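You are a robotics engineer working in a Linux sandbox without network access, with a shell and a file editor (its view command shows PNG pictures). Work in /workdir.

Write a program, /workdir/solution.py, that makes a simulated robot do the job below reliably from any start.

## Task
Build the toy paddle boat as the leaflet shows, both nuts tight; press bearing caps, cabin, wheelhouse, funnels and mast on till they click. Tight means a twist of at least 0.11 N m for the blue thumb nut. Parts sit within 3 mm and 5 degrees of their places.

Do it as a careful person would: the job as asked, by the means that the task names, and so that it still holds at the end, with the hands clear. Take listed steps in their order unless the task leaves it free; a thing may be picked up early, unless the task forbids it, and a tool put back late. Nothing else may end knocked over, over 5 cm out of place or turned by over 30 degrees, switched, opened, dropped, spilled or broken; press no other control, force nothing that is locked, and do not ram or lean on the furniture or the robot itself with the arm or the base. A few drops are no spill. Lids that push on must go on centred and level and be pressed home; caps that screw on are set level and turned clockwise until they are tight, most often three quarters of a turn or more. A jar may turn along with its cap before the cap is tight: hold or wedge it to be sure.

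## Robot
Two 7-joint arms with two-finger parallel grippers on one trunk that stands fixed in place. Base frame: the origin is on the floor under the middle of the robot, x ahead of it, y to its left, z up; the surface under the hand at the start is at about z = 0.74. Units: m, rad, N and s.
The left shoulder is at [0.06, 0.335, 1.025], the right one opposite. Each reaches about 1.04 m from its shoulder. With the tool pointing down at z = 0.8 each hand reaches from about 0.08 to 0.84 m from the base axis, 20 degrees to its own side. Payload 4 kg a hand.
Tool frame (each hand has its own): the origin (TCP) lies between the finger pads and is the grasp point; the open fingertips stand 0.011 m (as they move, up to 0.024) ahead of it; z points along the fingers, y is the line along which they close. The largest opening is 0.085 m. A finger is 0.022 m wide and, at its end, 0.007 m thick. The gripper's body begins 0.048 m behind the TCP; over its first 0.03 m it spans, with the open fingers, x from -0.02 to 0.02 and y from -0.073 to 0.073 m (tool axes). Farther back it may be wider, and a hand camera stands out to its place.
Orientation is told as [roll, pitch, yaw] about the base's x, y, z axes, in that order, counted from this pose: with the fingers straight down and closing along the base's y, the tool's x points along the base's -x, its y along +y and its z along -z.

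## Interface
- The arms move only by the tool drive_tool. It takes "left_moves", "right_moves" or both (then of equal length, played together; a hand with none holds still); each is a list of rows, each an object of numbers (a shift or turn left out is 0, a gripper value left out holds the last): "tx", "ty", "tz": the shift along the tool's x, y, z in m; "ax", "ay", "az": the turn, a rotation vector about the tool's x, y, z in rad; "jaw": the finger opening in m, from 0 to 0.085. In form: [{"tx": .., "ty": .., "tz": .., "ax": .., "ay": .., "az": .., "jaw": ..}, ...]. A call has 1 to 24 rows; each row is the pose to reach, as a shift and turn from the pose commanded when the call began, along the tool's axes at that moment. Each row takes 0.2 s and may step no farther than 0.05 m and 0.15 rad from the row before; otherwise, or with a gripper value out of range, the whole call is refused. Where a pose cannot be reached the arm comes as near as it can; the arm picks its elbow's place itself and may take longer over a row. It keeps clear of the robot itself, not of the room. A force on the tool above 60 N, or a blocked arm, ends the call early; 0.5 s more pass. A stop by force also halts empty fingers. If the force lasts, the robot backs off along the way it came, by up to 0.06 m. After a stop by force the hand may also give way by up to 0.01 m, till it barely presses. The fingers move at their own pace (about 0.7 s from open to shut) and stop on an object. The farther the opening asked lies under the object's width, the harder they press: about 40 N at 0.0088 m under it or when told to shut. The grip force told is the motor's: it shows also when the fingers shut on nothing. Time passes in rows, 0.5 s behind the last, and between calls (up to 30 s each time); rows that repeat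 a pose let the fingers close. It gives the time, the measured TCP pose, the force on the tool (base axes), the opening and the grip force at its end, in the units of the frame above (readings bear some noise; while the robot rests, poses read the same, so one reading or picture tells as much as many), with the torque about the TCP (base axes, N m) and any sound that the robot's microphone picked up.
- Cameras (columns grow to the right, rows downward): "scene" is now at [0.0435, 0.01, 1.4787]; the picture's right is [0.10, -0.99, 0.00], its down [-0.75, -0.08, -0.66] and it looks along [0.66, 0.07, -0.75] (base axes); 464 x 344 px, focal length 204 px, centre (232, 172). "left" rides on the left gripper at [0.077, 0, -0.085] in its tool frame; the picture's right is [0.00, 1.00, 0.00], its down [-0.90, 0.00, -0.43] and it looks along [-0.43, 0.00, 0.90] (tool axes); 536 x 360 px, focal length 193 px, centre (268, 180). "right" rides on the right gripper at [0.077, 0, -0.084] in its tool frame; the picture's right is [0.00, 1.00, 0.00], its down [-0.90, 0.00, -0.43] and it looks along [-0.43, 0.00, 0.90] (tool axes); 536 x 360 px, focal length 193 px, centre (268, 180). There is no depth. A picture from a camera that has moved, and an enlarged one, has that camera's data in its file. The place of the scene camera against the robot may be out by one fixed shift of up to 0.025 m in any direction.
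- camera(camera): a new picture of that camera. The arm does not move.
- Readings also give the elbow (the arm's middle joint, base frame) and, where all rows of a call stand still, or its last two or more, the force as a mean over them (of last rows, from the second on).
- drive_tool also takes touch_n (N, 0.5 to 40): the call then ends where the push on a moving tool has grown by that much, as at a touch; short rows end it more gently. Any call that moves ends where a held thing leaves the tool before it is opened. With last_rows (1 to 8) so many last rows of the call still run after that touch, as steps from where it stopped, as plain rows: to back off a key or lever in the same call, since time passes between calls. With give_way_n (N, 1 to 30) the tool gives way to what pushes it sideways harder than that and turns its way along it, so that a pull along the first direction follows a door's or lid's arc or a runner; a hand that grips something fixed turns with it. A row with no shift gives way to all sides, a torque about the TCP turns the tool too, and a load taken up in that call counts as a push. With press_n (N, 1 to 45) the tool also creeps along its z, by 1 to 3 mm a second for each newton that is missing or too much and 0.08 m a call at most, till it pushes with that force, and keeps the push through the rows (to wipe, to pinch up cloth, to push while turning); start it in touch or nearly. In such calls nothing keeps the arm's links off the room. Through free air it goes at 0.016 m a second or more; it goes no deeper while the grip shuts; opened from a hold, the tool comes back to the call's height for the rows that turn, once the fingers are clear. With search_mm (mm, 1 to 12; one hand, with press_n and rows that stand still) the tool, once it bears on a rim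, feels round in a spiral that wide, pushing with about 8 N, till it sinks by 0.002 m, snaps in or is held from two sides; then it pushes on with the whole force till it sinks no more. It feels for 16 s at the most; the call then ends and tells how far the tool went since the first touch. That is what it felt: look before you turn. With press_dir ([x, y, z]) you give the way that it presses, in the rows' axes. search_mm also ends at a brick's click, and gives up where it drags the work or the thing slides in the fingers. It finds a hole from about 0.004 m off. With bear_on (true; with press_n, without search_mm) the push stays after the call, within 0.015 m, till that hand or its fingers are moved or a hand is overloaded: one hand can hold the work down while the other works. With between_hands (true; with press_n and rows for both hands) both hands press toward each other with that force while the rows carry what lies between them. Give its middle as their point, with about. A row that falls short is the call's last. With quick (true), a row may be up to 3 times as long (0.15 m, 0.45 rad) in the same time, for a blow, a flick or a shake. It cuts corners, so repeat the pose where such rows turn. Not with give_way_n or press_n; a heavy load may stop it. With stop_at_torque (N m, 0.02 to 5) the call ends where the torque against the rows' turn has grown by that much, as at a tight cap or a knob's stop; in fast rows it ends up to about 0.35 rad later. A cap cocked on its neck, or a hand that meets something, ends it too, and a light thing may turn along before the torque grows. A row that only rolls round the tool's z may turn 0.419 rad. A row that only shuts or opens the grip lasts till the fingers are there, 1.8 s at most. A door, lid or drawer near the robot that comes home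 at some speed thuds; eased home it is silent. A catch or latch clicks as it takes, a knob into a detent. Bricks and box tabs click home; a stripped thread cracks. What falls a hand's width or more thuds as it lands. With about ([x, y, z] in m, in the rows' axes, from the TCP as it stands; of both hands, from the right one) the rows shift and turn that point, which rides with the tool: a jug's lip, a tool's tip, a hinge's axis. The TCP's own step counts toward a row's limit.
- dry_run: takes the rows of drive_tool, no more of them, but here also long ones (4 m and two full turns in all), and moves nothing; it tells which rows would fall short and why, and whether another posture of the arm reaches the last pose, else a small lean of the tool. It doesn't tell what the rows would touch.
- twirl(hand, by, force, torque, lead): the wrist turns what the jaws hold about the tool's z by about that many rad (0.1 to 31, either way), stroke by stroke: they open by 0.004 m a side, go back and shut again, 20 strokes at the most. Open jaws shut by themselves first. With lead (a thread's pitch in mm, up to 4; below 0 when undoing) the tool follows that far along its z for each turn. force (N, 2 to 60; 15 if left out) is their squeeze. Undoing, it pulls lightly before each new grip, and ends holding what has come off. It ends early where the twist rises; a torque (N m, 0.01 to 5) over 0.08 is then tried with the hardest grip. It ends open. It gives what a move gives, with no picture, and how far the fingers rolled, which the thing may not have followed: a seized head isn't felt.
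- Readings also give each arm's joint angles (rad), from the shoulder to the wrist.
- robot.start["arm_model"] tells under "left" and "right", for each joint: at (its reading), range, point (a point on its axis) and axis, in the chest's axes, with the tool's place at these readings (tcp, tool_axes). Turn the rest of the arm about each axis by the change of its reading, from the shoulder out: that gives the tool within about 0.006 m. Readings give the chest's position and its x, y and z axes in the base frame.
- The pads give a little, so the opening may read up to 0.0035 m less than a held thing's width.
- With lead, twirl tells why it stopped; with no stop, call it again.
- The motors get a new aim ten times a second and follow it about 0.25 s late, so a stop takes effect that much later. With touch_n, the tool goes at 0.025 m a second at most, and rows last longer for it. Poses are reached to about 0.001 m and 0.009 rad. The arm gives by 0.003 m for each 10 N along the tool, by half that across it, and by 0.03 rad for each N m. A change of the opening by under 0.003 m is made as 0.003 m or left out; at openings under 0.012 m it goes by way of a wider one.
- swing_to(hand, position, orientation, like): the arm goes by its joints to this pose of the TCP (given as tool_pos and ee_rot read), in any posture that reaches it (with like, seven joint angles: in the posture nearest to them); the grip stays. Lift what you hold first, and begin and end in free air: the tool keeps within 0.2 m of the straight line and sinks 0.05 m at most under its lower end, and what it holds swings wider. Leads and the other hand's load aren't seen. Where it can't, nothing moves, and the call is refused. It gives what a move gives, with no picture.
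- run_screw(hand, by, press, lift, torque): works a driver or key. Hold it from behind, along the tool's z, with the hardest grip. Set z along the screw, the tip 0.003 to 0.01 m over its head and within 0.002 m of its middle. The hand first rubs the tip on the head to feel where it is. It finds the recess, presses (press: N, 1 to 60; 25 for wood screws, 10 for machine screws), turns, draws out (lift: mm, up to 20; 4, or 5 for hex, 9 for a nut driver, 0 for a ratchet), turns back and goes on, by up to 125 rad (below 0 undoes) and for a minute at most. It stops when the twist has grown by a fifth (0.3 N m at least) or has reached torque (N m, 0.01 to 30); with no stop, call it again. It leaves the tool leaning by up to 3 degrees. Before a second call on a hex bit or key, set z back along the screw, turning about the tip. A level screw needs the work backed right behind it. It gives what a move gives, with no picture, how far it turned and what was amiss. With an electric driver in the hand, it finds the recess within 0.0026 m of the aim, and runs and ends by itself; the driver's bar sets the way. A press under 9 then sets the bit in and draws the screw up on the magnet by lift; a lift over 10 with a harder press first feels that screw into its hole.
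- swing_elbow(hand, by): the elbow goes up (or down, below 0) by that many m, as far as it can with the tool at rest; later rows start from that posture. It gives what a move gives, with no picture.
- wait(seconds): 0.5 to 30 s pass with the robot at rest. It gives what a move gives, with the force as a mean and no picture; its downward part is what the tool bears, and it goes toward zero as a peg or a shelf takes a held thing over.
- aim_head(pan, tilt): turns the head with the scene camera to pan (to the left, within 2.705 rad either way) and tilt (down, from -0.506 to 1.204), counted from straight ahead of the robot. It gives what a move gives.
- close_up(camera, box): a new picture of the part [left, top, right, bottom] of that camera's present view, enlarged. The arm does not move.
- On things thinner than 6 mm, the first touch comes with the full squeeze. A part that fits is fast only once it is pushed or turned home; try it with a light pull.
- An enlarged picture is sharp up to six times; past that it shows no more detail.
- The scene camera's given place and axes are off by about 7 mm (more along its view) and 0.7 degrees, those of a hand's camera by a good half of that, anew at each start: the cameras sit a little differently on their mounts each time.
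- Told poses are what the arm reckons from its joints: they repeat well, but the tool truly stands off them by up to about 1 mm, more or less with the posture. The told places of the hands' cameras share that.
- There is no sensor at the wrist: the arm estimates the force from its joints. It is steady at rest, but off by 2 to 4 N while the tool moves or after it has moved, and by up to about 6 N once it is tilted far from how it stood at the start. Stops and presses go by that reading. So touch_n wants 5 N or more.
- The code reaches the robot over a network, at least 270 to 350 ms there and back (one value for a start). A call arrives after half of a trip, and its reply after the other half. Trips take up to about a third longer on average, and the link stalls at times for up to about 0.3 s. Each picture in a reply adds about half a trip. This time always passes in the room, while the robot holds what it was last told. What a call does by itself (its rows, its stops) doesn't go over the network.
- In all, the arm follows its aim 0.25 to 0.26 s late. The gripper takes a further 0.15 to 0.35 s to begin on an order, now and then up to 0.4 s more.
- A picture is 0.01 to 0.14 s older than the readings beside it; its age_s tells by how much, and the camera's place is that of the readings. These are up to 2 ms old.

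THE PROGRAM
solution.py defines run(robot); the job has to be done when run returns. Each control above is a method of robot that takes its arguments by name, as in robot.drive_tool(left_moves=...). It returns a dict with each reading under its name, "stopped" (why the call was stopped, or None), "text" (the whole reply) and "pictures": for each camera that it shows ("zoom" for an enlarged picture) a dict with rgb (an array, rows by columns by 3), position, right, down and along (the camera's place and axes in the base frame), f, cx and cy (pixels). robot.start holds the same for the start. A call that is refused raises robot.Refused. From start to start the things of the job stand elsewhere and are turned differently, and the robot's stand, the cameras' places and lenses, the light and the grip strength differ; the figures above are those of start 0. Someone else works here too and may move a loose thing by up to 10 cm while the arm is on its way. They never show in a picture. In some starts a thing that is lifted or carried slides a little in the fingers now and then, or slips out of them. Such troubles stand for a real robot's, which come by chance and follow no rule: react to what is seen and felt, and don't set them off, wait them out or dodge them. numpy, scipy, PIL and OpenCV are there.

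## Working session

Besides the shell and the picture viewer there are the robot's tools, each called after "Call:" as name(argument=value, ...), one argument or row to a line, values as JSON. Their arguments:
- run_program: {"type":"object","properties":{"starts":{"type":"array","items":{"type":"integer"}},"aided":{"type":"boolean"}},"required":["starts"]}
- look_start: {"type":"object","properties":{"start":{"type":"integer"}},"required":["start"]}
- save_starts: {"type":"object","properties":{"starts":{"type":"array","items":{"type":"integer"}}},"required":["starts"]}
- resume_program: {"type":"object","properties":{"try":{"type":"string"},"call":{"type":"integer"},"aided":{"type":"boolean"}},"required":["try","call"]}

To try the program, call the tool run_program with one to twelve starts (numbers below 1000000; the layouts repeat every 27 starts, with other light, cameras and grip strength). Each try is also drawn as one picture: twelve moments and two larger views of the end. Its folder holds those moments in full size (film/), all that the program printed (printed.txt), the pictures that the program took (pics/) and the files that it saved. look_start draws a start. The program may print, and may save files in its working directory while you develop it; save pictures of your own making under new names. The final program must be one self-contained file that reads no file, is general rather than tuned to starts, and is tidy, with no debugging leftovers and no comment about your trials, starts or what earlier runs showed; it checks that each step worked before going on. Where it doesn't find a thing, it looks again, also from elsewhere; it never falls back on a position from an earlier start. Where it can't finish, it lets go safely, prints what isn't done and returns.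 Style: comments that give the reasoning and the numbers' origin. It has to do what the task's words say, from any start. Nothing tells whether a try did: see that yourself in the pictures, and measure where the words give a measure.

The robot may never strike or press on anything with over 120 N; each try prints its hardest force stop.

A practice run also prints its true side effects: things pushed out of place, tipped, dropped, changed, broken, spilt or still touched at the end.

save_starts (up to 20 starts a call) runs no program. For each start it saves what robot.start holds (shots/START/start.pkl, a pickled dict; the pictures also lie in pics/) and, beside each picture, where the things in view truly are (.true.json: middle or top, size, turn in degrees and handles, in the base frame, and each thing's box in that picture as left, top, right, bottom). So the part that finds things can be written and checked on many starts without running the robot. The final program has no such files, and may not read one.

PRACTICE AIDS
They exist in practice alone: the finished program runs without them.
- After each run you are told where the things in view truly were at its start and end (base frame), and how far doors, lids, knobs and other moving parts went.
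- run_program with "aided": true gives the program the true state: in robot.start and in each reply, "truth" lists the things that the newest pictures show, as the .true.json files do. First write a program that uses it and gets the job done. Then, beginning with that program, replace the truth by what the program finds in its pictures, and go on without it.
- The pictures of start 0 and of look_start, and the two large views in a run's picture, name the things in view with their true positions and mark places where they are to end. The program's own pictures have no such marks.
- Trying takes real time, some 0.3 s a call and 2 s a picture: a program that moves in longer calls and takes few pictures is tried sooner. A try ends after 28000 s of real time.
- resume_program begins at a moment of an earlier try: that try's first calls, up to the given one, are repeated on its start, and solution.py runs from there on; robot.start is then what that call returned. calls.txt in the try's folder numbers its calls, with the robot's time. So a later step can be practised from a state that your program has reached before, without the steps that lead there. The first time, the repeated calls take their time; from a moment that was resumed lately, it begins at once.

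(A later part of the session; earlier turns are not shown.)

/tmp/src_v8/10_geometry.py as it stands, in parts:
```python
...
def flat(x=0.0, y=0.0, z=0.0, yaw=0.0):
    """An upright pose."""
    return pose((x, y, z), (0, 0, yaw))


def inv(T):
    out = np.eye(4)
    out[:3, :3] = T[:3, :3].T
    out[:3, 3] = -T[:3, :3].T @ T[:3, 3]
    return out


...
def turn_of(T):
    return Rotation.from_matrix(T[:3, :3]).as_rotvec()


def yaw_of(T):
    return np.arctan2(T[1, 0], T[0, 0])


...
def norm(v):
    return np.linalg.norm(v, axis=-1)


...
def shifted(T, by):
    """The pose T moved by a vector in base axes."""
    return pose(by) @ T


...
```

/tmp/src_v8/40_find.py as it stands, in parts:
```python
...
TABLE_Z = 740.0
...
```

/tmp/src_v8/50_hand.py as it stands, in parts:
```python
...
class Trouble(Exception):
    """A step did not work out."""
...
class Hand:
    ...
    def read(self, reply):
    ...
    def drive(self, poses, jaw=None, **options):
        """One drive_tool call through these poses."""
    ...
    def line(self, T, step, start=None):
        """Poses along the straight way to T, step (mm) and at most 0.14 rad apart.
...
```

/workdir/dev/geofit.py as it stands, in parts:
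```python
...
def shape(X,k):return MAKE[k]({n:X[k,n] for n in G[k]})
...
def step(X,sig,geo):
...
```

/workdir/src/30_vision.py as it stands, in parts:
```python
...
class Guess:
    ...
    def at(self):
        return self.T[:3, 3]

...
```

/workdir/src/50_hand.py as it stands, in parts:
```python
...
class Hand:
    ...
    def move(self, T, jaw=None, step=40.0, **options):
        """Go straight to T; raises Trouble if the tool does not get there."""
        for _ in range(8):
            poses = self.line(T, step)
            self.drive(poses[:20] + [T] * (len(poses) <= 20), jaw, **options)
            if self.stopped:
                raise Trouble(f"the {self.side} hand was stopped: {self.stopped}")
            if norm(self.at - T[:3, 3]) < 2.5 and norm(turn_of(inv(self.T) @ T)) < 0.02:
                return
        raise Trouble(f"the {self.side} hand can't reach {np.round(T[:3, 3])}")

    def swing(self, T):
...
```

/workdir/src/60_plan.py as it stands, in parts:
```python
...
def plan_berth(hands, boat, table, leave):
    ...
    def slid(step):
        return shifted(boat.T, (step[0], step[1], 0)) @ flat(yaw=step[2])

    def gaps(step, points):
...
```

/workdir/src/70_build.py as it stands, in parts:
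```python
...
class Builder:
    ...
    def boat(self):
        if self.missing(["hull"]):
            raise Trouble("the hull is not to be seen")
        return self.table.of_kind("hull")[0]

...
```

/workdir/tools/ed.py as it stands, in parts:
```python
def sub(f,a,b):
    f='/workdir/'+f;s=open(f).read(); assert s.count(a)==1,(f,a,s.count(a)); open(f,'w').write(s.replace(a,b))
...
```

View /workdir/runs/036_start175/film.png

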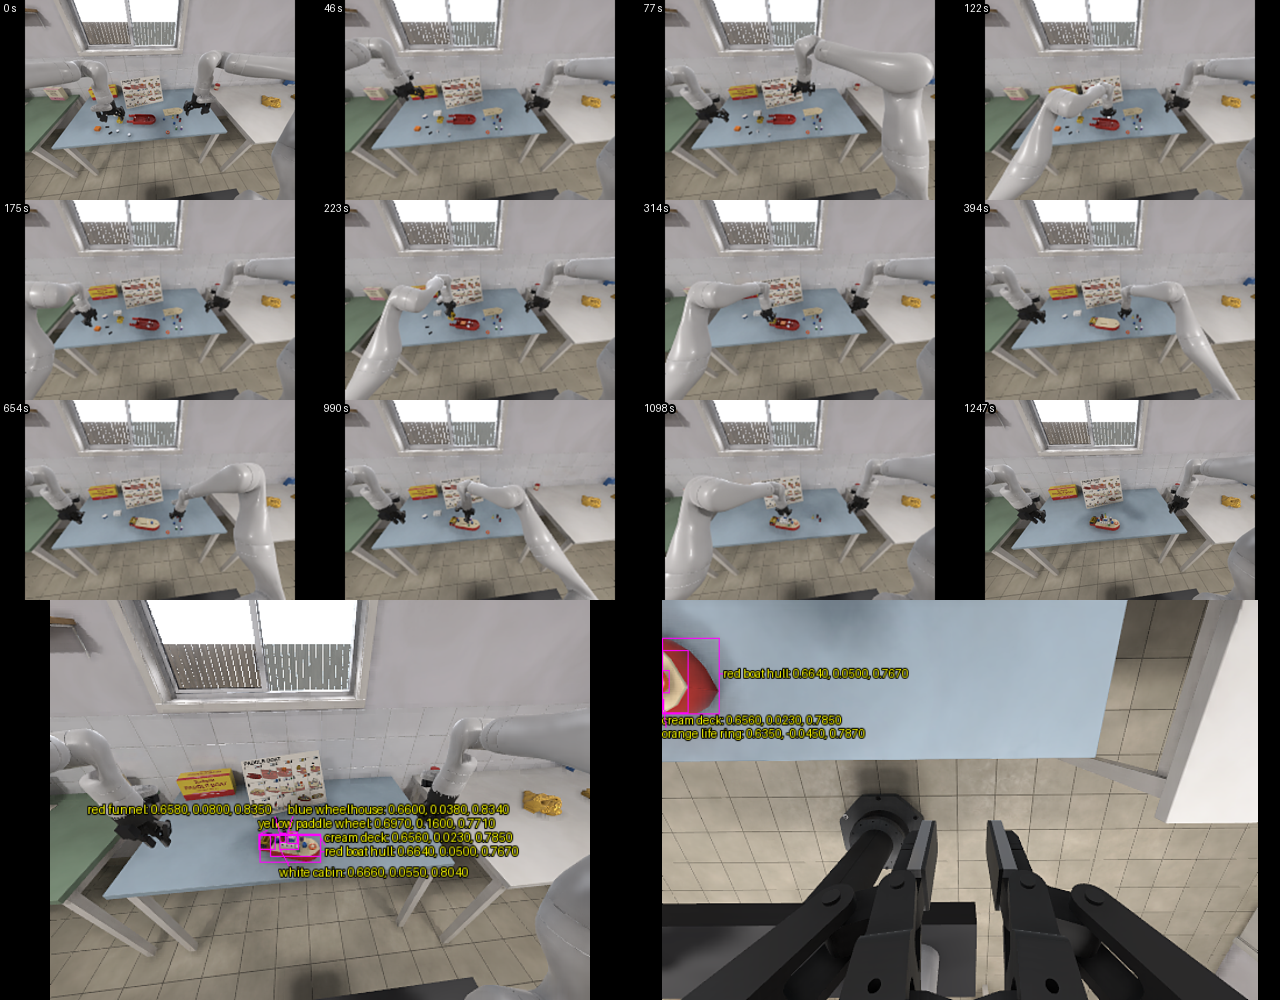

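```bash
cd /workdir && ls runs/036_start208/pics | grep png | sed -n 26,40p | tr '\n' ' '; cat tools/mk.sh; sed -n 1,200p dev/harness.py 2>/dev/null || ls dev
```

```text
052_zoom.png 053_zoom.png 054_zoom.png 056_zoom.png 061_zoom.png 085_left.png 086_zoom.png 087_zoom.png 090_left.png 091_zoom.png 092_zoom.png 096_right.png 097_zoom.png 098_zoom.png 099_zoom.png #!/bin/bash
# mk.sh [experiment.py]: development build of solution.py
cd /workdir; cat src/[0-9]*.py "$@" dev/harness.py > solution.py; python3 -m py_compile solution.py


# ======== development harness (not in the final program) ========
import pickle, time, traceback
np.set_printoptions(precision=2, suppress=True, linewidth=220)
SHOTS = []
def log(*a):
    with open('log.txt', 'a') as f: print(*a, file=f)
class Spy:
    def __init__(s, robot):
        s._r = robot; s.start = robot.start; s.Refused = robot.Refused; s.n = 0; s.truth = robot.start.get('truth'); s.calls=[]
    def __getattr__(s, name):
        def call(**kw):
            r = getattr(s._r, name)(**kw); s.n += 1
            if r.get('truth'): s.truth = r['truth']
            s.calls.append((name,kw,{k:v for k,v in r.items() if k!='pictures'}))
            if name not in ('camera', 'close_up'):
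                side = kw.get('hand') or ('right' if 'right_moves' in kw else 'left')
                extra = [l for l in r['text'].split('\n') if not l.startswith(('left_', 'right_', 'chest', 'head', 'time_s', 'left joints', 'right joints'))]
                opts = {k: v for k, v in kw.items() if not k.endswith('_moves') and k not in('hand','press_dir')}
                rows = kw.get(side + '_moves')
                if rows: opts['n'] = len(rows); opts['d'] = [round(rows[-1].get(k, 0) * 1000, 1) for k in ('tx', 'ty', 'tz', 'az')]; opts['jaw'] = rows[-1].get('jaw')
                log('  #%d' % (s.n+BASE), side[0], name[:5], *['%s=%s'%kv for kv in opts.items() if kv[1] is not None], '->', np.array(r[side + '_tool_pos']) * 1000, 'F', r[side + '_contact_force'], 'Tz', r[side + '_torque'][2], 'w', round(r[side + '_width'] * 1000, 1), r[side + '_grasp_force'], (r['stopped'] or '')[:60], [e[:300] for e in extra if not e.startswith('stopped in')] or '')
            return r
        return call
_look = Hand.look
def look(self, *a, **k):
    p = _look(self, *a, **k)
    SHOTS.append(dict(rgb=p.rgb.astype('u1'), f=p.f, cx=p.centre[0] + .5, cy=p.centre[1] + .5, camera=p.camera, tool=p.tool, width=p.width, hand=self.side, tag='#%d' % (self.robot.n+BASE), truth=self.robot.truth))
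    log('  #%d picture %d zoom %.1f' % (self.robot.n+BASE, len(SHOTS) - 1, p.f / 193.4)); p.index = len(SHOTS) - 1
    return p
Hand.look = look
_run = run
def run(robot):
    spy = Spy(robot)
    try: _run(spy)
    except BaseException:
        log(traceback.format_exc()); print(traceback.format_exc()[-400:])
    finally:
        pickle.dump(SHOTS, open('shots.pkl', 'wb')); pickle.dump(spy.calls, open('calls.pkl', 'wb'))
def note(*a): log('*',*[round(float(x),3) if isinstance(x,(float,np.floating)) else x for x in a])
def trace(p,shape,T,blockers):
    SHOTS[p.index].setdefault('marks',[]).append(p.edges(shape,T,blockers)[1].astype('f4'))
def save(b,name):
    "checkpoint for resume_program"
    st=dict(hands=[{k:v for k,v in vars(h).items() if k not in('robot','load')} for h in b.hands],fitted=b.fitted,left=b.table.left,leaflet=b.table.leaflet.T,
        things=[(t.kind,t.T,t.score) for t in b.table.things],loads=[h.load and (h.load.kind,h.load.T) for h in b.hands],extra=getattr(b,'extra',None),
        more={k:v for k,v in vars(b).items() if k not in('robot','hands','table','fitted','extra')})
    n=b.robot.n+BASE;pickle.dump(st,open('ck_%d.pkl'%n,'wb'));log('== checkpoint',name,'call',n)
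def restore(robot):
    import base64
    st=pickle.loads(base64.b64decode(STATE));b=Builder.__new__(Builder);b.robot=robot;b.hands=[]
    for d,l in zip(st['hands'],st['loads']):
        h=Hand.__new__(Hand);vars(h).update(d);h.robot=robot;h.aim=d.get('aim',d['T']);h.tried=[];h.upper_arm=d.get('upper_arm',420.9);h.forearm=d.get('forearm',314.4);h.load=l and Thing(l[0],SHAPES[l[0]],l[1]);b.hands.append(h)
    b.fitted=st['fitted'];b.table=Table(st['leaflet']);b.table.left=st['left'];b.extra=st['extra'];vars(b).update(st['more'])
    whole=Shape()
    for k,T in b.fitted: whole.add(SHAPES[k],T)
    b.table.shapes['hull']=whole
    b.table.things=[Thing(k,b.table.shapes[k],T,s) for k,T,s in st['things']]
    return b
STATE=None;BASE=0
```

```bash
cd /workdir && cat > solution.py <<'E'
def run(robot):
    print(robot.start['text'])
    r=robot.wait(seconds=1); print(r['text'])
    robot.camera(camera='left'); robot.camera(camera='scene')
    robot.close_up(camera='scene',box=[170,120,330,240])
E
python3 - <<'E'
import cv2,numpy as np
d='/workdir/runs/036_start208/pics/'
ims=[cv2.imread(d+n)[:360,:536] for n in ('061_zoom.png','091_zoom.png')]
ims=[cv2.copyMakeBorder(i,0,360-i.shape[0],0,536-i.shape[1],0) for i in ims]
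cv2.imwrite('/workdir/view/a.png',cv2.resize(np.hstack(ims),None,fx=1.4,fy=1.4))
E
```

```text
(no output)
```

Call:
resume_program(
  try="036_start208",
  call=53,
)

```text
start 208: the program ran to its end; ended at 125 s after 4 calls; force stops 0; side effects: boat hull is still touched; picture: runs/037_start208/film.png
truly, at the start (base frame, m): red boat hull middle [0.72, 0.042, 0.767], turned -95.0 degrees; steel ballast weight middle [0.598, 0.269, 0.75], turned -85.0 degrees; steel ballast weight middle [0.58, 0.332, 0.75], turned -90.0 degrees; orange float block middle [0.625, 0.459, 0.754], turned -70.0 degrees; yellow paddle wheel middle [0.743, 0.249, 0.766], turned -124.0 degrees; cream deck middle [0.78, -0.246, 0.747], turned -91.0 degrees; green sailor middle [0.655, -0.137, 0.758], turned -96.0 degrees; purple sailor middle [0.578, -0.187, 0.758], turned -79.0 degrees; orange life ring middle [0.567, -0.029, 0.745], turned -96.0 degrees; black bearing cap middle [0.63, 0.321, 0.746], turned -58.0 degrees; black bearing cap middle [0.747, 0.43, 0.746], turned -72.0 degrees; blue thumb nut middle [0.69, -0.235, 0.749], turned -64.0 degrees; white cabin middle [0.855, 0.292, 0.761], turned -74.0 degrees; blue wheelhouse middle [0.82, 0.449, 0.757], turned -128.0 degrees; red funnel middle [0.654, -0.184, 0.759], turned -118.0 degrees; red funnel middle [0.648, -0.259, 0.759], turned -86.0 degrees
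truly, at the end (base frame, m): red boat hull middle [0.679, 0.042, 0.767], turned -95.0 degrees; steel ballast weight middle [0.598, 0.269, 0.75], turned -85.0 degrees; steel ballast weight middle [0.58, 0.332, 0.75], turned -90.0 degrees; orange float block middle [0.625, 0.459, 0.754], turned -70.0 degrees; yellow paddle wheel middle [0.743, 0.249, 0.766], turned -124.0 degrees; cream deck middle [0.78, -0.246, 0.747], turned -91.0 degrees; green sailor middle [0.655, -0.137, 0.758], turned -96.0 degrees; purple sailor middle [0.578, -0.187, 0.758], turned -79.0 degrees; orange life ring middle [0.567, -0.029, 0.745], turned -96.0 degrees; black bearing cap middle [0.63, 0.321, 0.746], turned -58.0 degrees; blue thumb nut middle [0.821, -0.055, 0.749], turned -64.0 degrees; blue thumb nut middle [0.69, -0.235, 0.749], turned -64.0 degrees; white cabin middle [0.855, 0.292, 0.761], turned -74.0 degrees; blue wheelhouse middle [0.82, 0.449, 0.757], turned -128.0 degrees; red funnel middle [0.654, -0.184, 0.759], turned -118.0 degrees; red funnel middle [0.648, -0.259, 0.759], turned -86.0 degrees
time_s: 121.7
left_tool_pos: [0.6337, 0.064, 0.789]
left_ee_rot: [-0.007, 0.0, 1.487]
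left_contact_force: [1.2, -1.5, 10.8]
left_torque: [0.45, -0.03, 0.21]
left_width: 0.0027
left_grasp_force: 41.0
left_joint angles: [0.195, 1.086, -0.585, 1.052, 0.569, 1.143, 0.904]
left_elbow: [0.4251, 0.2648, 1.224]
right_tool_pos: [0.5201, -0.4294, 1.0105]
right_ee_rot: [0.002, 0.1, 3.14]
right_contact_force: [0.7, 2.8, 1.6]
right_torque: [-0.43, -0.05, -0.14]
right_width: 0.0852
right_grasp_force: 0.0
right_joint angles: [-0.644, 0.417, -0.611, 1.536, 0.248, 1.168, -0.005]
right_elbow: [0.1898, -0.435, 1.4111]
left joints allow a turn about the tool's z of: [2.269, -4.712]
chest position: [-0.0002, 0.0001, 1.0249]
chest axes: [[1.0, 0.0, 0.0002], [0.0, 1.0, 0.0], [-0.0002, 0.0, 1.0]]
head pan, tilt: [0.038, 0.845]
time_s: 123.5
left_tool_pos: [0.6339, 0.064, 0.789]
left_ee_rot: [0.0, 0.0, 1.489]
left_contact_force: [1.4, -1.5, 10.6]
left_mean force: [1.49, -1.44, 10.73]
left_torque: [0.45, -0.06, 0.01]
left_width: 0.0027
left_grasp_force: 41.4
left_joint angles: [0.195, 1.091, -0.586, 1.042, 0.565, 1.154, 0.908]
left_elbow: [0.4261, 0.2642, 1.223]
right_tool_pos: [0.5201, -0.4294, 1.0105]
right_ee_rot: [0.002, 0.1, 3.14]
right_contact_force: [0.7, 2.9, 1.6]
right_mean force: [0.68, 2.79, 1.56]
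right_torque: [-0.46, -0.03, -0.13]
right_width: 0.0852
right_grasp_force: 0.1
right_joint angles: [-0.644, 0.417, -0.611, 1.536, 0.248, 1.168, -0.005]
right_elbow: [0.1898, -0.435, 1.4111]
chest position: [-0.0002, 0.0001, 1.0249]
chest axes: [[1.0, 0.0, 0.0002], [0.0, 1.0, 0.0], [-0.0002, 0.0, 1.0]]
head pan, tilt: [0.038, 0.845]
```

View /workdir/view/a.png

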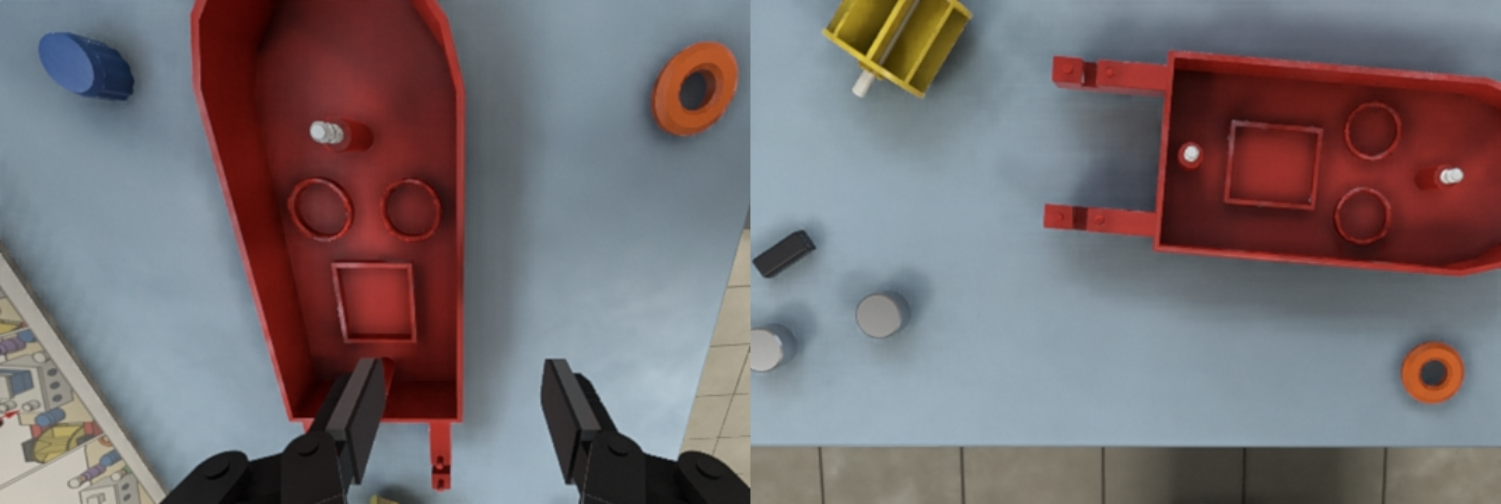

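Call:
resume_program(
  try="036_start208",
  call=58,
)

```text
start 208: the program ran to its end; ended at 132 s after 4 calls; force stops 0; side effects: boat hull is still touched; picture: runs/038_start208/film.png
truly, at the start (base frame, m): red boat hull middle [0.72, 0.042, 0.767], turned -95.0 degrees; steel ballast weight middle [0.598, 0.269, 0.75], turned -85.0 degrees; steel ballast weight middle [0.58, 0.332, 0.75], turned -90.0 degrees; orange float block middle [0.625, 0.459, 0.754], turned -70.0 degrees; yellow paddle wheel middle [0.743, 0.249, 0.766], turned -124.0 degrees; cream deck middle [0.78, -0.246, 0.747], turned -91.0 degrees; green sailor middle [0.655, -0.137, 0.758], turned -96.0 degrees; purple sailor middle [0.578, -0.187, 0.758], turned -79.0 degrees; orange life ring middle [0.567, -0.029, 0.745], turned -96.0 degrees; black bearing cap middle [0.63, 0.321, 0.746], turned -58.0 degrees; black bearing cap middle [0.747, 0.43, 0.746], turned -72.0 degrees; blue thumb nut middle [0.69, -0.235, 0.749], turned -64.0 degrees; white cabin middle [0.855, 0.292, 0.761], turned -74.0 degrees; blue wheelhouse middle [0.82, 0.449, 0.757], turned -128.0 degrees; red funnel middle [0.654, -0.184, 0.759], turned -118.0 degrees; red funnel middle [0.648, -0.259, 0.759], turned -86.0 degrees
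truly, at the end (base frame, m): red boat hull middle [0.679, 0.042, 0.767], turned -95.0 degrees; steel ballast weight middle [0.598, 0.269, 0.75], turned -85.0 degrees; steel ballast weight middle [0.58, 0.332, 0.75], turned -90.0 degrees; orange float block middle [0.625, 0.459, 0.754], turned -70.0 degrees; yellow paddle wheel middle [0.743, 0.249, 0.766], turned -124.0 degrees; cream deck middle [0.78, -0.246, 0.747], turned -91.0 degrees; green sailor middle [0.655, -0.137, 0.758], turned -96.0 degrees; purple sailor middle [0.578, -0.187, 0.758], turned -79.0 degrees; orange life ring middle [0.567, -0.029, 0.745], turned -96.0 degrees; black bearing cap middle [0.63, 0.321, 0.746], turned -58.0 degrees; blue thumb nut middle [0.821, -0.055, 0.749], turned -64.0 degrees; blue thumb nut middle [0.69, -0.235, 0.749], turned -64.0 degrees; white cabin middle [0.855, 0.292, 0.761], turned -74.0 degrees; blue wheelhouse middle [0.82, 0.449, 0.757], turned -128.0 degrees; red funnel middle [0.654, -0.184, 0.759], turned -118.0 degrees; red funnel middle [0.648, -0.259, 0.759], turned -86.0 degrees
time_s: 128.0
left_tool_pos: [0.6338, 0.064, 0.789]
left_ee_rot: [-0.002, 0.002, 1.49]
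left_contact_force: [0.1, -0.4, 30.4]
left_torque: [0.43, 0.0, -0.02]
left_width: 0.0027
left_grasp_force: 40.9
left_joint angles: [0.195, 1.089, -0.585, 1.044, 0.564, 1.15, 0.906]
left_elbow: [0.4261, 0.2638, 1.223]
right_tool_pos: [0.5197, -0.4294, 1.0107]
right_ee_rot: [0.002, 0.1, 3.14]
right_contact_force: [0.6, 2.7, 1.5]
right_torque: [-0.43, -0.06, -0.13]
right_width: 0.0852
right_grasp_force: 0.0
right_joint angles: [-0.644, 0.417, -0.611, 1.536, 0.248, 1.168, -0.005]
right_elbow: [0.1898, -0.435, 1.4111]
left joints allow a turn about the tool's z of: [2.443, -4.712]
chest position: [-0.0005, -0.0001, 1.0249]
chest axes: [[1.0, 0.0, 0.0006], [0.0, 1.0, 0.0], [-0.0006, 0.0, 1.0]]
head pan, tilt: [0.038, 0.845]
time_s: 129.9
left_tool_pos: [0.6338, 0.064, 0.789]
left_ee_rot: [-0.002, 0.002, 1.49]
left_contact_force: [-0.2, -0.1, 30.3]
left_mean force: [0.0, -0.29, 30.35]
left_torque: [0.37, -0.04, -0.02]
left_width: 0.0027
left_grasp_force: 41.4
left_joint angles: [0.195, 1.089, -0.583, 1.044, 0.564, 1.15, 0.906]
left_elbow: [0.4251, 0.2642, 1.223]
right_tool_pos: [0.5197, -0.4294, 1.0107]
right_ee_rot: [0.002, 0.1, 3.14]
right_contact_force: [0.6, 2.7, 1.6]
right_mean force: [0.66, 2.75, 1.56]
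right_torque: [-0.44, -0.05, -0.13]
right_width: 0.0852
right_grasp_force: 0.1
right_joint angles: [-0.644, 0.417, -0.611, 1.536, 0.248, 1.168, -0.005]
right_elbow: [0.1898, -0.435, 1.4111]
chest position: [-0.0005, -0.0001, 1.0249]
chest axes: [[1.0, 0.0, 0.0006], [0.0, 1.0, 0.0], [-0.0006, 0.0, 1.0]]
head pan, tilt: [0.038, 0.845]
```

Call:
resume_program(
  try="036_start208",
  call=50,
)

```text
start 208: the program ran to its end; ended at 121 s after 4 calls; force stops 0; side effects: boat hull is still touched; picture: runs/039_start208/film.png
truly, at the start (base frame, m): red boat hull middle [0.72, 0.042, 0.767], turned -95.0 degrees; steel ballast weight middle [0.598, 0.269, 0.75], turned -85.0 degrees; steel ballast weight middle [0.58, 0.332, 0.75], turned -90.0 degrees; orange float block middle [0.625, 0.459, 0.754], turned -70.0 degrees; yellow paddle wheel middle [0.743, 0.249, 0.766], turned -124.0 degrees; cream deck middle [0.78, -0.246, 0.747], turned -91.0 degrees; green sailor middle [0.655, -0.137, 0.758], turned -96.0 degrees; purple sailor middle [0.578, -0.187, 0.758], turned -79.0 degrees; orange life ring middle [0.567, -0.029, 0.745], turned -96.0 degrees; black bearing cap middle [0.63, 0.321, 0.746], turned -58.0 degrees; black bearing cap middle [0.747, 0.43, 0.746], turned -72.0 degrees; blue thumb nut middle [0.69, -0.235, 0.749], turned -64.0 degrees; white cabin middle [0.855, 0.292, 0.761], turned -74.0 degrees; blue wheelhouse middle [0.82, 0.449, 0.757], turned -128.0 degrees; red funnel middle [0.654, -0.184, 0.759], turned -118.0 degrees; red funnel middle [0.648, -0.259, 0.759], turned -86.0 degrees
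truly, at the end (base frame, m): red boat hull middle [0.721, 0.042, 0.767], turned -95.0 degrees; steel ballast weight middle [0.598, 0.269, 0.75], turned -85.0 degrees; steel ballast weight middle [0.58, 0.332, 0.75], turned -90.0 degrees; orange float block middle [0.625, 0.459, 0.754], turned -70.0 degrees; yellow paddle wheel middle [0.743, 0.249, 0.766], turned -124.0 degrees; cream deck middle [0.78, -0.246, 0.747], turned -91.0 degrees; green sailor middle [0.655, -0.137, 0.758], turned -96.0 degrees; purple sailor middle [0.578, -0.187, 0.758], turned -79.0 degrees; orange life ring middle [0.567, -0.029, 0.745], turned -96.0 degrees; black bearing cap middle [0.63, 0.321, 0.746], turned -58.0 degrees; blue thumb nut middle [0.821, -0.055, 0.749], turned -64.0 degrees; blue thumb nut middle [0.69, -0.235, 0.749], turned -64.0 degrees; white cabin middle [0.855, 0.292, 0.761], turned -74.0 degrees; blue wheelhouse middle [0.82, 0.449, 0.757], turned -128.0 degrees; red funnel middle [0.654, -0.184, 0.759], turned -118.0 degrees; red funnel middle [0.648, -0.259, 0.759], turned -86.0 degrees
time_s: 116.8
left_tool_pos: [0.6756, 0.0632, 0.789]
left_ee_rot: [0.002, 0.0, 1.49]
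left_contact_force: [0.4, -2.3, 0.9]
left_mean force: [0.17, -2.4, 0.65]
left_torque: [0.41, 0.0, 0.16]
left_width: 0.0027
left_grasp_force: 41.2
left_joint angles: [0.229, 1.178, -0.562, 0.805, 0.541, 1.269, 1.009]
left_elbow: [0.4389, 0.248, 1.1892]
right_tool_pos: [0.5203, -0.4292, 1.0101]
right_ee_rot: [0.002, 0.098, 3.14]
right_contact_force: [0.5, 2.8, 1.5]
right_mean force: [0.54, 2.81, 1.53]
right_torque: [-0.41, -0.06, -0.12]
right_width: 0.0852
right_grasp_force: 0.1
right_joint angles: [-0.644, 0.417, -0.611, 1.536, 0.248, 1.168, -0.005]
right_elbow: [0.1901, -0.4349, 1.4111]
left joints allow a turn about the tool's z of: [2.094, -4.538]
chest position: [0.0, 0.0001, 1.0249]
chest axes: [[1.0, 0.0, 0.0], [0.0, 1.0, 0.0], [0.0, 0.0, 1.0]]
head pan, tilt: [0.038, 0.845]
time_s: 118.7
left_tool_pos: [0.6756, 0.0632, 0.789]
left_ee_rot: [0.002, 0.0, 1.49]
left_contact_force: [0.2, -2.5, 0.8]
left_mean force: [0.23, -2.46, 0.79]
left_torque: [0.42, -0.01, 0.15]
left_width: 0.0027
left_grasp_force: 41.2
left_joint angles: [0.229, 1.178, -0.562, 0.806, 0.541, 1.269, 1.009]
left_elbow: [0.4389, 0.248, 1.1892]
right_tool_pos: [0.5203, -0.4292, 1.0101]
right_ee_rot: [0.002, 0.098, 3.14]
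right_contact_force: [0.6, 2.8, 1.5]
right_mean force: [0.53, 2.82, 1.53]
right_torque: [-0.44, -0.06, -0.14]
right_width: 0.0852
right_grasp_force: 0.1
right_joint angles: [-0.644, 0.417, -0.611, 1.536, 0.248, 1.168, -0.005]
right_elbow: [0.1901, -0.4349, 1.4111]
chest position: [0.0, 0.0001, 1.0249]
chest axes: [[1.0, 0.0, 0.0], [0.0, 1.0, 0.0], [0.0, 0.0, 1.0]]
head pan, tilt: [0.038, 0.845]
```

```bash
cd /workdir && cp /tmp/final_v8.py solution.py && cat src/40_find.py && grep -n "def settle" -A22 src/30_vision.py
```

```text
# ---------------------------------------------------------------- finding things

TABLE_Z = 740.0
WORK_AREA = np.array([[525, -560], [1090, 660]])     # the table's top, from its front edge, as far as a part can be

# How many there are; the paint that gives it away, with that patch's height and size; the turn
# after which it looks the same again (0: round); and its rank: a piece of a large thing can pass
# for a small thing, so where two claim one place the lower rank wins.
Kind = namedtuple("Kind", "count paint height size period rank")
KINDS = {
    "hull": Kind(1, RED, 20, 110, 2 * np.pi, 0),
    "deck": Kind(1, CREAM, 6, 110, 2 * np.pi, 1),
    "wheel": Kind(1, YELLOW, 40, 50, np.pi, 2),
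    "cabin": Kind(1, WHITE, 30, 55, 2 * np.pi, 2),
    "float": Kind(1, ORANGE, 22, 40, np.pi, 3),
    "ring": Kind(1, ORANGE, 8, 45, 0, 3),
    "wheelhouse": Kind(1, WHITE, 27, 32, 2 * np.pi, 3),
    "funnel": Kind(2, BLACK, 35, 24, 0, 4),
    "nut": Kind(2, BLUE, 12, 20, 0, 4),
    "mast": Kind(1, YELLOW, 10, 16, 0, 4),
    "purple sailor": Kind(1, PURPLE, 12, 12, 0, 4),
    "green sailor": Kind(1, GREEN, 12, 12, 0, 4),
    "cap": Kind(2, BLACK, 9, 18, np.pi, 4),
    "weight": Kind(2, STEEL, 20, 24, 0, 5),
}


def paint_map(picture):
    """The paint of each pixel (ANY where it is none of the kit's).

    Light and colour cast are taken out by comparing with the table, which fills most of a
    view. The limits lie midway between the hues and strengths measured on the parts.
    """
    logs = np.log(cv2.GaussianBlur(picture.rgb, (0, 0), 0.8) + 8)
    tint = logs[..., ::2] - logs[..., 1:2]
    pixels = np.stack(np.meshgrid(*(np.arange(2, n, 5) for n in picture.size)), -1).reshape(-1, 2)
    ground = picture.on_level(pixels, TABLE_Z)
    keep = ((ground[:, :2] > WORK_AREA[0]) & (ground[:, :2] < WORK_AREA[1])).all(1)
    keep[keep] = ~picture.hand.hides(ground[keep], picture.eye)
    u, v = pixels[keep if keep.sum() > 50 else slice(None)].T
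    table = picture.table_tint if picture.table_tint is not None else np.median(tint[v, u], 0)
    for radius in (0.15, 0.08, 0.06):
        near = norm(tint[v, u] - table) < radius
        if near.sum() > 30:
            table = tint[v, u][near].mean(0)
    picture.table_tint = table
    level = np.median(logs[v, u][near] if near.sum() > 30 else logs[v, u], 0)
    a, b = np.moveaxis(tint - table, -1, 0)
    hue, strength, bright = np.degrees(np.arctan2(b, a)), np.hypot(a, b), (logs - level).max(2)
    paints = np.full(hue.shape, ANY, np.uint8)
    paints[(strength < 0.18) & (bright > min(0.17, np.log(258) - level.min() - 0.02))] = WHITE
    paints[(strength < 0.35) & (bright < -0.5)] = BLACK
    paints[(hue > -80) & (hue < -35) & (strength > 0.17) & (bright > -0.25)] = CREAM
    for paint, low, high, least in ((RED, -27, 15, 0.45), (ORANGE, -69, -27, 0.5), (YELLOW, -100, -69, 0.45),
                                    (GREEN, -170, -105, 0.22), (BLUE, 105, 165, 0.24), (PURPLE, 30, 90, 0.22)):
        paints[(hue > low) & (hue < high) & (strength > least)] = paint
    return paints


def spots(picture, paint, height, size):
    """Where on the table something of this paint and size may stand, likeliest first."""
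    if paint == STEEL:      # it mirrors the room and has no colour: go by the round edge of its top
        corners = picture.on_level(picture.size * np.array([[0, 0], [0, 1], [1, 0], [1, 1]]), TABLE_Z + height)
        low = np.maximum(corners[:, :2].min(0), WORK_AREA[0])
        high = np.minimum(corners[:, :2].max(0), WORK_AREA[1])
        if (high - low).min() < size:
            return np.zeros((0, 3))
        ground = np.stack(np.meshgrid(*map(np.arange, low, high), [TABLE_Z + height]), -1)[:, :, 0]
        above = cv2.remap(picture.rgb, picture.project(ground).astype(np.float32), None, cv2.INTER_LINEAR)
        gx, gy = (cv2.Sobel(cv2.GaussianBlur(above, (0, 0), 1), -1, *d) / 3 for d in ((1, 0), (0, 1)))
        heat = 0
        for angle in np.arange(24) * np.pi / 12:
            c, s = np.cos(angle), np.sin(angle)
            step = np.maximum(norm(gx * c + gy * s) - norm(gx * s - gy * c), 0)
            heat += np.roll(step / (step + 25) / 24, np.rint(-11.5 * np.array([s, c])).astype(int), (0, 1))
        span, least = size, 0.25
    else:
        span = size * picture.f / (picture.eye[2] - TABLE_Z - height)
        heat, least = cv2.GaussianBlur((picture.paints == paint).astype(np.float32), (0, 0), 0.3 * span), 0.2
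    window = np.ones((int(span / 2) | 1,) * 2, np.uint8)
    v, u = np.nonzero((heat > least) & (heat == cv2.dilate(heat, window)))
    order = np.argsort(-heat[v, u])
    v, u = v[order], u[order]
    places = ground[v, u] if paint == STEEL else picture.on_level(np.column_stack([u, v]), TABLE_Z + height)
    kept = []
    for place in places[((places[:, :2] > WORK_AREA[0]) & (places[:, :2] < WORK_AREA[1])).all(1)]:
        if all(norm(place - other) > size / 2 for other in kept):
            kept.append(place)
    return np.array(kept).reshape(-1, 3)


def likeness(shape, paint, T, picture, blockers, share=0.55):
    """How well a picture bears out a shape at pose T, by its edges and its paints: 0 to 1.

    None if less than this share of its edges, or hardly any of its telling paint, would show here.
    """
    eye = apply(inv(T), picture.eye)
    _, pixels, normals = picture.edges(shape, T, blockers, margin=2.0)     # a neighbour's outline is no proof
    if len(pixels) < max(12, share * len(shape.edges_seen(eye))):
        return None
    scores = picture.edge_score(pixels, normals, 0.5 * picture.scale(T[:3, 3]))
    # A real thing has edges all round; a shadow or a corner of something else has a weak side.
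    around = np.argsort(np.arctan2(*(pixels - pixels.mean(0)).T))
    score = (scores.mean() + min(scores[side].mean() for side in np.array_split(around, 5))) / 2
    skin = shape.skin[shape.skin[:, 6] != ANY]
    skin = skin[::1 + len(skin) // 1500]
    facing = (unit(eye - skin[:, :3]) * skin[:, 3:6]).sum(1)
    points = apply(T, skin[:, :3])
    shown = (facing > 0.3) & picture.inside(picture.project(points))
    shown[shown] = ~shape.hides(skin[shown, :3], eye)
    for other in blockers:
        shown[shown] = ~other.hides(points[shown], picture.eye)
    u, v = np.rint(picture.project(points[shown])).astype(int).T
    wanted, seen, facing = skin[shown, 6], picture.paints[v, u], facing[shown]
    if facing[wanted == paint if paint is not None else ...].sum() < 4:     # under 36 mm2
        return None
    # Pale paints in the shade look like the table, and steel looks like whatever it mirrors.
    right = (seen == wanted) | (np.isin(wanted, (WHITE, CREAM, STEEL)) & np.isin(seen, (WHITE, CREAM, ANY)))
    for each in np.unique(wanted):
        weight = facing * (wanted == each)
        if each == paint or weight.sum() > 0.25 * facing.sum():
            score *= min(1.0, (right * weight).sum() / weight.sum() / 0.6) ** 2
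    return score


def settle(shape, period, T, picture, blockers, reach, any_heading=False):
    """The pose on the table, within reach of T, that suits the picture best."""
    radius = norm(shape.edges[:, :2]).max()
    step = max(1.2, radius / 22, 0.8 / picture.scale(T[:3, 3]))
    if period and any_heading:
        poses = [T @ flat(yaw=turn) for turn in np.linspace(0, period, int(period * radius / (2.5 * step)), False)]
        T = hunt(shape, poses, grid((reach, 1.5 * step), (reach, 1.5 * step)), picture, blockers, 1.5 * step)
        reach = 2 * step
    poses = [T @ flat(yaw=k * step / radius) for k in (range(-2, 3) if period else [0])]
    T = hunt(shape, poses, grid((reach, step), (reach, step)), picture, blockers, step)
    guess = Guess(T, [3, 3, 0.3, 1e-4, 1e-4, 0.08 if period else 1e-4])
    return guess.moved(align([(shape, picture, blockers)], guess, T, step)[0])


def find_leaflet(pictures):
    """The leaflet's pose, from its long straight edges in wide pictures of the table's far side."""
    best = (-1.0, None)
    shifts = grid((150, 6), (260, 6))
    for yaw in np.arange(-0.6, 0.61, 0.03):
        T, scores = flat(940, 50, TABLE_Z, yaw), 0
        for picture in pictures:
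            points, _, normals = picture.edges(LEAFLET, T)
            scores += picture.edge_score(picture.project(points + shifts[:, None]), normals, 1.5).sum(1)
        best = max(best, (scores.max(), shifted(T, shifts[scores.argmax()])), key=lambda b: b[0])
    return best[1]


class Thing:
    """Something that stands on the table."""

    def __init__(self, kind, shape, T, score=1.0):
        self.kind, self.shape, self.T, self.score = kind, shape, T, score

    @property
    def at(self):
        return self.T[:3, 3]

    @property
    def points(self):
        return apply(self.T, self.shape.cloud)

    @property
    def body(self):
        return Shape().add(self.shape, self.T, solids_only=True)

    def overlaps(self, other):
        outlines = (cv2.convexHull(t.points[:, :2].astype(np.float32)) for t in (self, other))
        return cv2.intersectConvexConvex(*outlines)[0] > 25


class Table:
    """All that has been seen on the table. The boat counts as one thing, the hull."""
    SURE = 0.23     # parts score 0.4 to 0.7, dull steel down to 0.25, the bare table under 0.1

    def __init__(self, leaflet):
        self.leaflet = Thing("leaflet", LEAFLET, leaflet)
        self.things = []
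        self.shapes = dict(SHAPES)
        self.left = {kind: KINDS[kind].count for kind in KINDS}

    def of_kind(self, kind):
        """The things of a kind that are still to be fitted, as far as they have been found."""
        return sorted((t for t in self.things if t.kind == kind), key=lambda t: -t.score)[:self.left[kind]]

    def points(self, but=None):
        """Points all over the things, and one far off so that there always is one."""
        return np.vstack([t.points for t in self.things if t is not but] + [(0, 0, TABLE_Z)])

    def blockers(self, picture, near, things):
        """What may stand between the camera and a place."""
        around = [t.body for t in things if norm(t.at - near) < 120 + norm(t.shape.cloud).max()]
        return [picture.hand, self.leaflet.body] + around

    def mark(self, kind):
        """The paint that gives a kind away, with that patch's height and size."""
        if kind == "hull" and not self.left["deck"]:
            return CREAM, RIM, KINDS[kind].size
        return KINDS[kind].paint, KINDS[kind].height, KINDS[kind].size

    def judge(self, thing, picture, reach, any_heading=False):
        """The thing as this picture shows it near its place, or None if the picture can't tell."""
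        if not picture.inside(picture.project(thing.points)).any():
            return None

        def blockers(guess):
            others = [t for t in self.things if t is not thing and not t.overlaps(guess)]
            return self.blockers(picture, guess.at, others)

        seen = copy(thing)
        seen.T = settle(thing.shape, KINDS[thing.kind].period, thing.T, picture, blockers(thing), reach, any_heading)
        seen.score = likeness(thing.shape, self.mark(thing.kind)[0], seen.T, picture, blockers(seen))
        return None if seen.score is None else seen

    def update(self, picture, kinds=KINDS):
        """Drop what the picture no longer shows, then explain whatever else it does show."""
        for thing in list(self.things):
            seen = self.judge(thing, picture, 4) if thing.kind in kinds else None
            if seen and seen.score < 0.7 * self.SURE:
                self.things.remove(thing)
            elif seen and seen.score > 0.9 * thing.score:
                thing.T, thing.score = seen.T, seen.score
        for kind in (k for k in KINDS if k in kinds and self.left[k]):
            paint, height, size = self.mark(kind)
            places = spots(picture, paint, height, size)
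            known = [t.body for t in self.things if t.kind == kind or KINDS[t.kind].rank < KINDS[kind].rank]
            for blocker in [picture.hand, self.leaflet.body] + known:
                places = places[~blocker.hides(places, picture.eye, margin=2.0)]
            for thing in self.of_kind(kind):    # a ring doesn't hide its own middle
                places = places[norm(places[:, :2] - thing.at[:2]) > size / 4]
            for x, y, _ in places[:5]:
                seen = self.judge(Thing(kind, self.shapes[kind], flat(x, y, TABLE_Z)), picture, 8 + size / 4, True)
                if seen and seen.score > self.SURE and not seen.overlaps(self.leaflet):
                    rivals = [t for t in self.things if t.overlaps(seen)]
                    if all((KINDS[kind].rank, -seen.score) < (KINDS[t.kind].rank, -t.score) for t in rivals):
                        self.things = [t for t in self.things if t not in rivals] + [seen]
        for kind in KINDS:      # more than the kit has: the clearly weaker ones are shadows
            least = 0.8 * min((t.score for t in self.of_kind(kind)), default=np.inf)
            self.things = [t for t in self.things if t.kind != kind or t.score >= least]
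```

```bash
cd /workdir && grep -l "no hand can get" runs/*/log.txt 2>/dev/null; for f in $(grep -l "no hand can get" runs/03[0-5]*/log.txt runs/02[5-9]*/log.txt 2>/dev/null); do echo == $f; grep -n -E "no hand can get" $f | cut -c1-100 | head -3; grep -B1 -m1 "no hand can get" $f | head -1 | cut -c1-200; done; cat dev/tres.py
```

```text
runs/025_start81/log.txt
runs/025_start88/log.txt
runs/035_start162/log.txt
== runs/035_start162/log.txt
182:* TROUBLE no hand can get the weight out and upright
262:* TROUBLE no hand can get the weight out and upright
342:* TROUBLE no hand can get the weight out and upright
* sight weight [670.93  89.16 760.  ] [667.28  78.72 770.61] 0.399 [ 0.95 -0.08 -0.31] [669.64  81.34 763.72] 749.524
== runs/025_start81/log.txt
208:* TROUBLE no hand can get the float out and upright
282:* TROUBLE no hand can get the float out and upright
356:* TROUBLE no hand can get the float out and upright
* sight float [669.36  72.07 760.  ] [661.83  58.87 759.47] 0.525 [-0.93  0.01 -0.38] [666.8   53.27 772.36] 747.921
== runs/025_start88/log.txt
1879:* TROUBLE no hand can get the hull out and upright
2193:* TROUBLE no hand can get the hull out and upright
2506:* TROUBLE no hand can get the hull out and upright
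* sight funnel [516.65 -89.43 760.  ] [521.86 -42.81 791.27] 0.0 [-0.94  0.03 -0.34] [516.   -34.63 787.68] 771.511
exec(open('/workdir/dev/off.py').read())
def note(*a):pass
class R: pass
r=R();r.start=pickle.load(open('/workdir/shots/0/start.pkl','rb'))
hands=[Hand(r,'left'),Hand(r,'right')];rng=np.random.default_rng(int(sys.argv[1]))
for kind in sys.argv[2:] or PINCHES:
  for rep in range(3):
    o,oth=truths(SURVEYS[rng.integers(len(SURVEYS))]);tb=Table(flat(930,50,740,0))
    order=[s.kind for s in STEPS];keep=order[order.index(kind)+1:]+['hull']
    tb.things=[Thing(k,SHAPES[k],T) for k,T in o if k in keep];sh=SHAPES[kind]
    tree=cKDTree(tb.points()[:,:2])
    while True:
        R0=flat(yaw=rng.uniform(0,7))@[pose(turn=(np.pi/2,0,0)),pose(turn=(0,np.pi/2,0)),pose(turn=(np.pi,0,0))][rep]
        if kind=='wheel': R0=flat(yaw=rng.uniform(0,7))@pose(turn=(1.0,0,0))@pose(turn=(0,rng.uniform(0,7),0))
        if kind=='deck': R0=flat(yaw=rng.uniform(0,7))@pose(turn=(.1,.1,0))
        T=shifted(R0,(rng.uniform(560,820),rng.uniform(-300,400),740-apply(R0,sh.cloud)[:,2].min()))
        if tree.query(apply(T,sh.cloud)[:,:2])[0].min()>1: break
    t=Thing(kind,sh,T);out='%-13s %d (%d,%d) gap %d:'%(kind,rep,*t.at[:2],tree.query(t.points[:,:2])[0].min());t0=time.time()
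    for k in range(5):
        if standing(t): out+=' UP';break
        tb.things.append(t);p,T=next(plan_rescues(hands,t,tb),(None,None));tb.things.remove(t)
        if not p: out+=' NONE';break
        A,Bb=t.T@p.take,T@p.take
        out+=' [%s%.0f ax%d %.2f/%.1f>%.2f/%.1f (%d,%d)]'%(p.hand.side[0],p.cost,p.grip.axis,np.arcsin(A[2,0]),wrap(yaw_of(A)-p.hand.outward(A)),np.arcsin(Bb[2,0]),wrap(yaw_of(Bb)-p.hand.outward(Bb)),*T[:2,3]);t=Thing(kind,sh,T)
    print(out,'%.0fs'%(time.time()-t0),flush=True)
```

```bash
cd /workdir && python3 - <<'E'
exec(open('tools/ed.py').read())
sub(L,"        return shifted(boat.T, (step[0], step[1], 0)) @ flat(yaw=step[2])\n","        return flat(*(boat.at[:2] + step[:2]), TABLE_Z, yaw_of(boat.T) + step[2])\n")
sub(H,'''            poses = self.line(T, step)
            self.drive(poses[:20] + [T] * (len(poses) <= 20), jaw, **options)
''','''            start, poses = self.T, self.line(T, step)
            self.drive(poses[:20] + [T] * (len(poses) <= 20), jaw, **options)
''')
sub(H,'''                return
        raise Trouble(f"the {self.side} hand can't reach''','''                return
            if norm(self.at - start[:3, 3]) < 1 and norm(turn_of(inv(self.T) @ start)) < 0.005:
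                break       # it is held up, and each further try would only press harder
        raise Trouble(f"the {self.side} hand can't reach''')
E
grep -c "DEV DROP" runs/0[23]*/log.txt | grep -v ":0"; grep -n "GIVEN UP" runs/*/log.txt; cat dev/off.py; grep -n "def standing" -B12 -A22 src/45_stray.py; grep -n "def gripper_boxes" -A28 src/20_parts.py
```

```text
runs/025_start100/log.txt:1
runs/025_start81/log.txt:4
runs/025_start84/log.txt:4
runs/025_start85/log.txt:4
runs/025_start87/log.txt:2
runs/025_start88/log.txt:3
runs/025_start89/log.txt:1
runs/025_start91/log.txt:1
runs/025_start95/log.txt:4
runs/025_start96/log.txt:2
runs/025_start99/log.txt:1
runs/035_start162/log.txt:3
runs/035_start163/log.txt:2
runs/035_start165/log.txt:2
runs/035_start166/log.txt:2
runs/035_start168/log.txt:2
runs/035_start169/log.txt:2
runs/035_start171/log.txt:2
runs/035_start173/log.txt:3
runs/035_start174/log.txt:3
runs/035_start177/log.txt:2
runs/035_start180/log.txt:3
runs/025_start81/log.txt:505:* GIVEN UP float
runs/025_start81/log.txt:2233:* GIVEN UP cap
runs/025_start81/log.txt:3458:* GIVEN UP ring
runs/025_start87/log.txt:1383:* GIVEN UP wheelhouse
runs/025_start88/log.txt:663:* GIVEN UP cap
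runs/025_start88/log.txt:3201:* GIVEN UP funnel
runs/025_start95/log.txt:811:* GIVEN UP cap
runs/025_start95/log.txt:2149:* GIVEN UP purple sailor
runs/025_start95/log.txt:2719:* GIVEN UP ring
runs/025_start96/log.txt:769:* GIVEN UP cap
runs/035_start162/log.txt:583:* GIVEN UP weight
# offline helpers: load the sources and saved pictures
import glob,pickle,json,time,sys
for _f in sorted(glob.glob('/workdir/src/[0-9]*.py')): exec(compile(open(_f).read(),_f,'exec'))
np.set_printoptions(precision=2,suppress=True,linewidth=200)
NAMES={'red boat hull':'hull','steel ballast weight':'weight','orange float block':'float','yellow paddle wheel':'wheel','cream deck':'deck','green sailor':'green sailor','purple sailor':'purple sailor','orange life ring':'ring','black bearing cap':'cap','blue thumb nut':'nut','white cabin':'cabin','blue wheelhouse':'wheelhouse','red funnel':'funnel','yellow mast':'mast'}
def pics(run):
    out=[]
    for s in pickle.load(open(f'/workdir/runs/{run}/shots.pkl','rb')):
        p=Picture(s,s['camera'],s['tool'],s['width']);p.side=s['hand'];p.truth=s['truth'];p.info=s;out.append(p)
    return out
def tpose(t):
    k=NAMES.get(t['name']) or ('mast' if 'mast' in t['name'] else None)
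    if k is None: return None,None
    T=flat(t['centre'][0]*1e3,t['centre'][1]*1e3,740,np.radians(t['yaw']))
    if k=='hull':T=T@flat(27.5,0)
    if k=='wheelhouse':T=T@flat(-1,0)
    return k,T
def truths(run):
    out=[];other={}
    for n,kw,r in pickle.load(open(f'/workdir/runs/{run}/calls.pkl','rb')):
        for t in r.get('truth') or []:
            if 'centre' not in t: continue
            k,T=tpose(t)
            if k is None: other[t['name']]=t;continue
            if not any(k==a and norm(T[:3,3]-b[:3,3])<5 for a,b in out): out.append((k,T))
    return out,other
def draw(p,items,sc=2,col=(0,255,0)):
    im=cv2.resize(np.clip(p.rgb,0,255).astype('u1'),None,fx=sc,fy=sc,interpolation=cv2.INTER_CUBIC)
    for it in items:
        sh,T=it[:2]
        for q in p.edges(SHAPES[sh] if isinstance(sh,str) else sh,T)[1]:
            x,y=((q+.5)*sc).astype(int);im[y,x]=it[2] if len(it)>2 else col
    return im
def show(ims,cols,name='a'):
    h=max(i.shape[0] for i in ims);w=max(i.shape[1] for i in ims)
    ims=[np.pad(i,((0,h-i.shape[0]),(0,w-i.shape[1]),(0,0))) for i in ims]
    while len(ims)%cols: ims.append(ims[0]*0)
    cv2.imwrite(f'/workdir/view/{name}.png',np.vstack([np.hstack(ims[i:i+cols]) for i in range(0,len(ims),cols)])[:,:,::-1])
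SURVEYS=[d.split('/')[-1] for d in sorted(glob.glob('/workdir/runs/01[12]_*'))]
122-    if gap < 2.6:       # heights are good to some 2 mm here; the hull's floor is at 4
123-        thing.T = shifted(thing.T, -gap * UP)
124-    return thing
125-
126-
127-def upright(kind, up):
128-    """Whether a part stands as it did in the kit when this direction of its own points up."""
129-    if kind == "wheel":
130-        return abs(up[1]) < 0.2
131-    return (abs(up[2]) if kind in ("weight", "float", "ring") else up[2]) > 0.98
132-
133-
134:def standing(thing):
135-    """The thing in a level pose, if it stands upright on the table; else None."""
136-    if not upright(thing.kind, thing.T[2, :3]) or thing.points[:, 2].min() > TABLE_Z + 1:
137-        return None
138-    level = flat(yaw=np.arctan2(-thing.T[0, 1], thing.T[1, 1]))
139-    at = apply(thing.T, thing.shape.middle) - apply(level, thing.shape.middle)
140-    return Thing(thing.kind, thing.shape, shifted(level, (at[0], at[1], TABLE_Z)), thing.score)
142:def gripper_boxes(width):
143-    """Boxes (low corner, high corner) in the tool frame that hold the whole hand."""
144-    y, z = width / 2, tip_ahead(width)
145-    finger = [((-11, y, z - 38), (11, y + 7, z - 3)),           # pad
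146-              ((-9, y, z - 3), (9, y + 7, z)),                  # its round tip
147-              ((-8, y + 7, z - 38), (8, y + 13, z - 7)),        # bracket
148-              ((-14, y, z - 56), (14, y + 18, z - 37)),         # knuckle
149-              ((-14, y + 18, z - 58), (14, y + 32, z - 42)),    # end of the outer link
150-              ((-20, 0, -100), (20, 73, z - 56))]               # links
151-    boxes = finger + [((x0, -y1, z0), (x1, -y0, z1)) for (x0, y0, z0), (x1, y1, z1) in finger]
152-    boxes += [((-20, -40, -80), (20, 40, -48)),                 # palm
153-              ((-45, -45, -135), (45, 45, -75)),                # body
154-              ((-50, -52, -330), (75, 52, -130)),               # wrist
155-              ((56, -24, -125), (108, 24, -70))]                # camera
156-    return np.array(boxes, float)
157-
158-
159-def gripper_shape(width):
160-    """The hand as its own camera sees it, as something that hides the view."""
161-    s, y, z = Shape(), width / 2, tip_ahead(width)
162-    for low, high in gripper_boxes(width)[:4]:
163-        s.solid(rectangle(*(high - low)[:2], *((high + low) / 2)[:2]), low[2], high[2])
164-    links = [(-58, 4), (z - 46, y + 1), (z - 47, y + 31), (z - 58, y + 33), (-75, 60), (-100, 60), (-100, 4)]
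165-    s.add(Shape().solid(cv2.convexHull(np.float32(links))[:, 0], -19, 19), pose(turn=(0, -np.pi / 2, 0)))
166-    return Shape().add(s).add(s, flat(yaw=np.pi)).solid(rectangle(40, 60), -100, -53)
```

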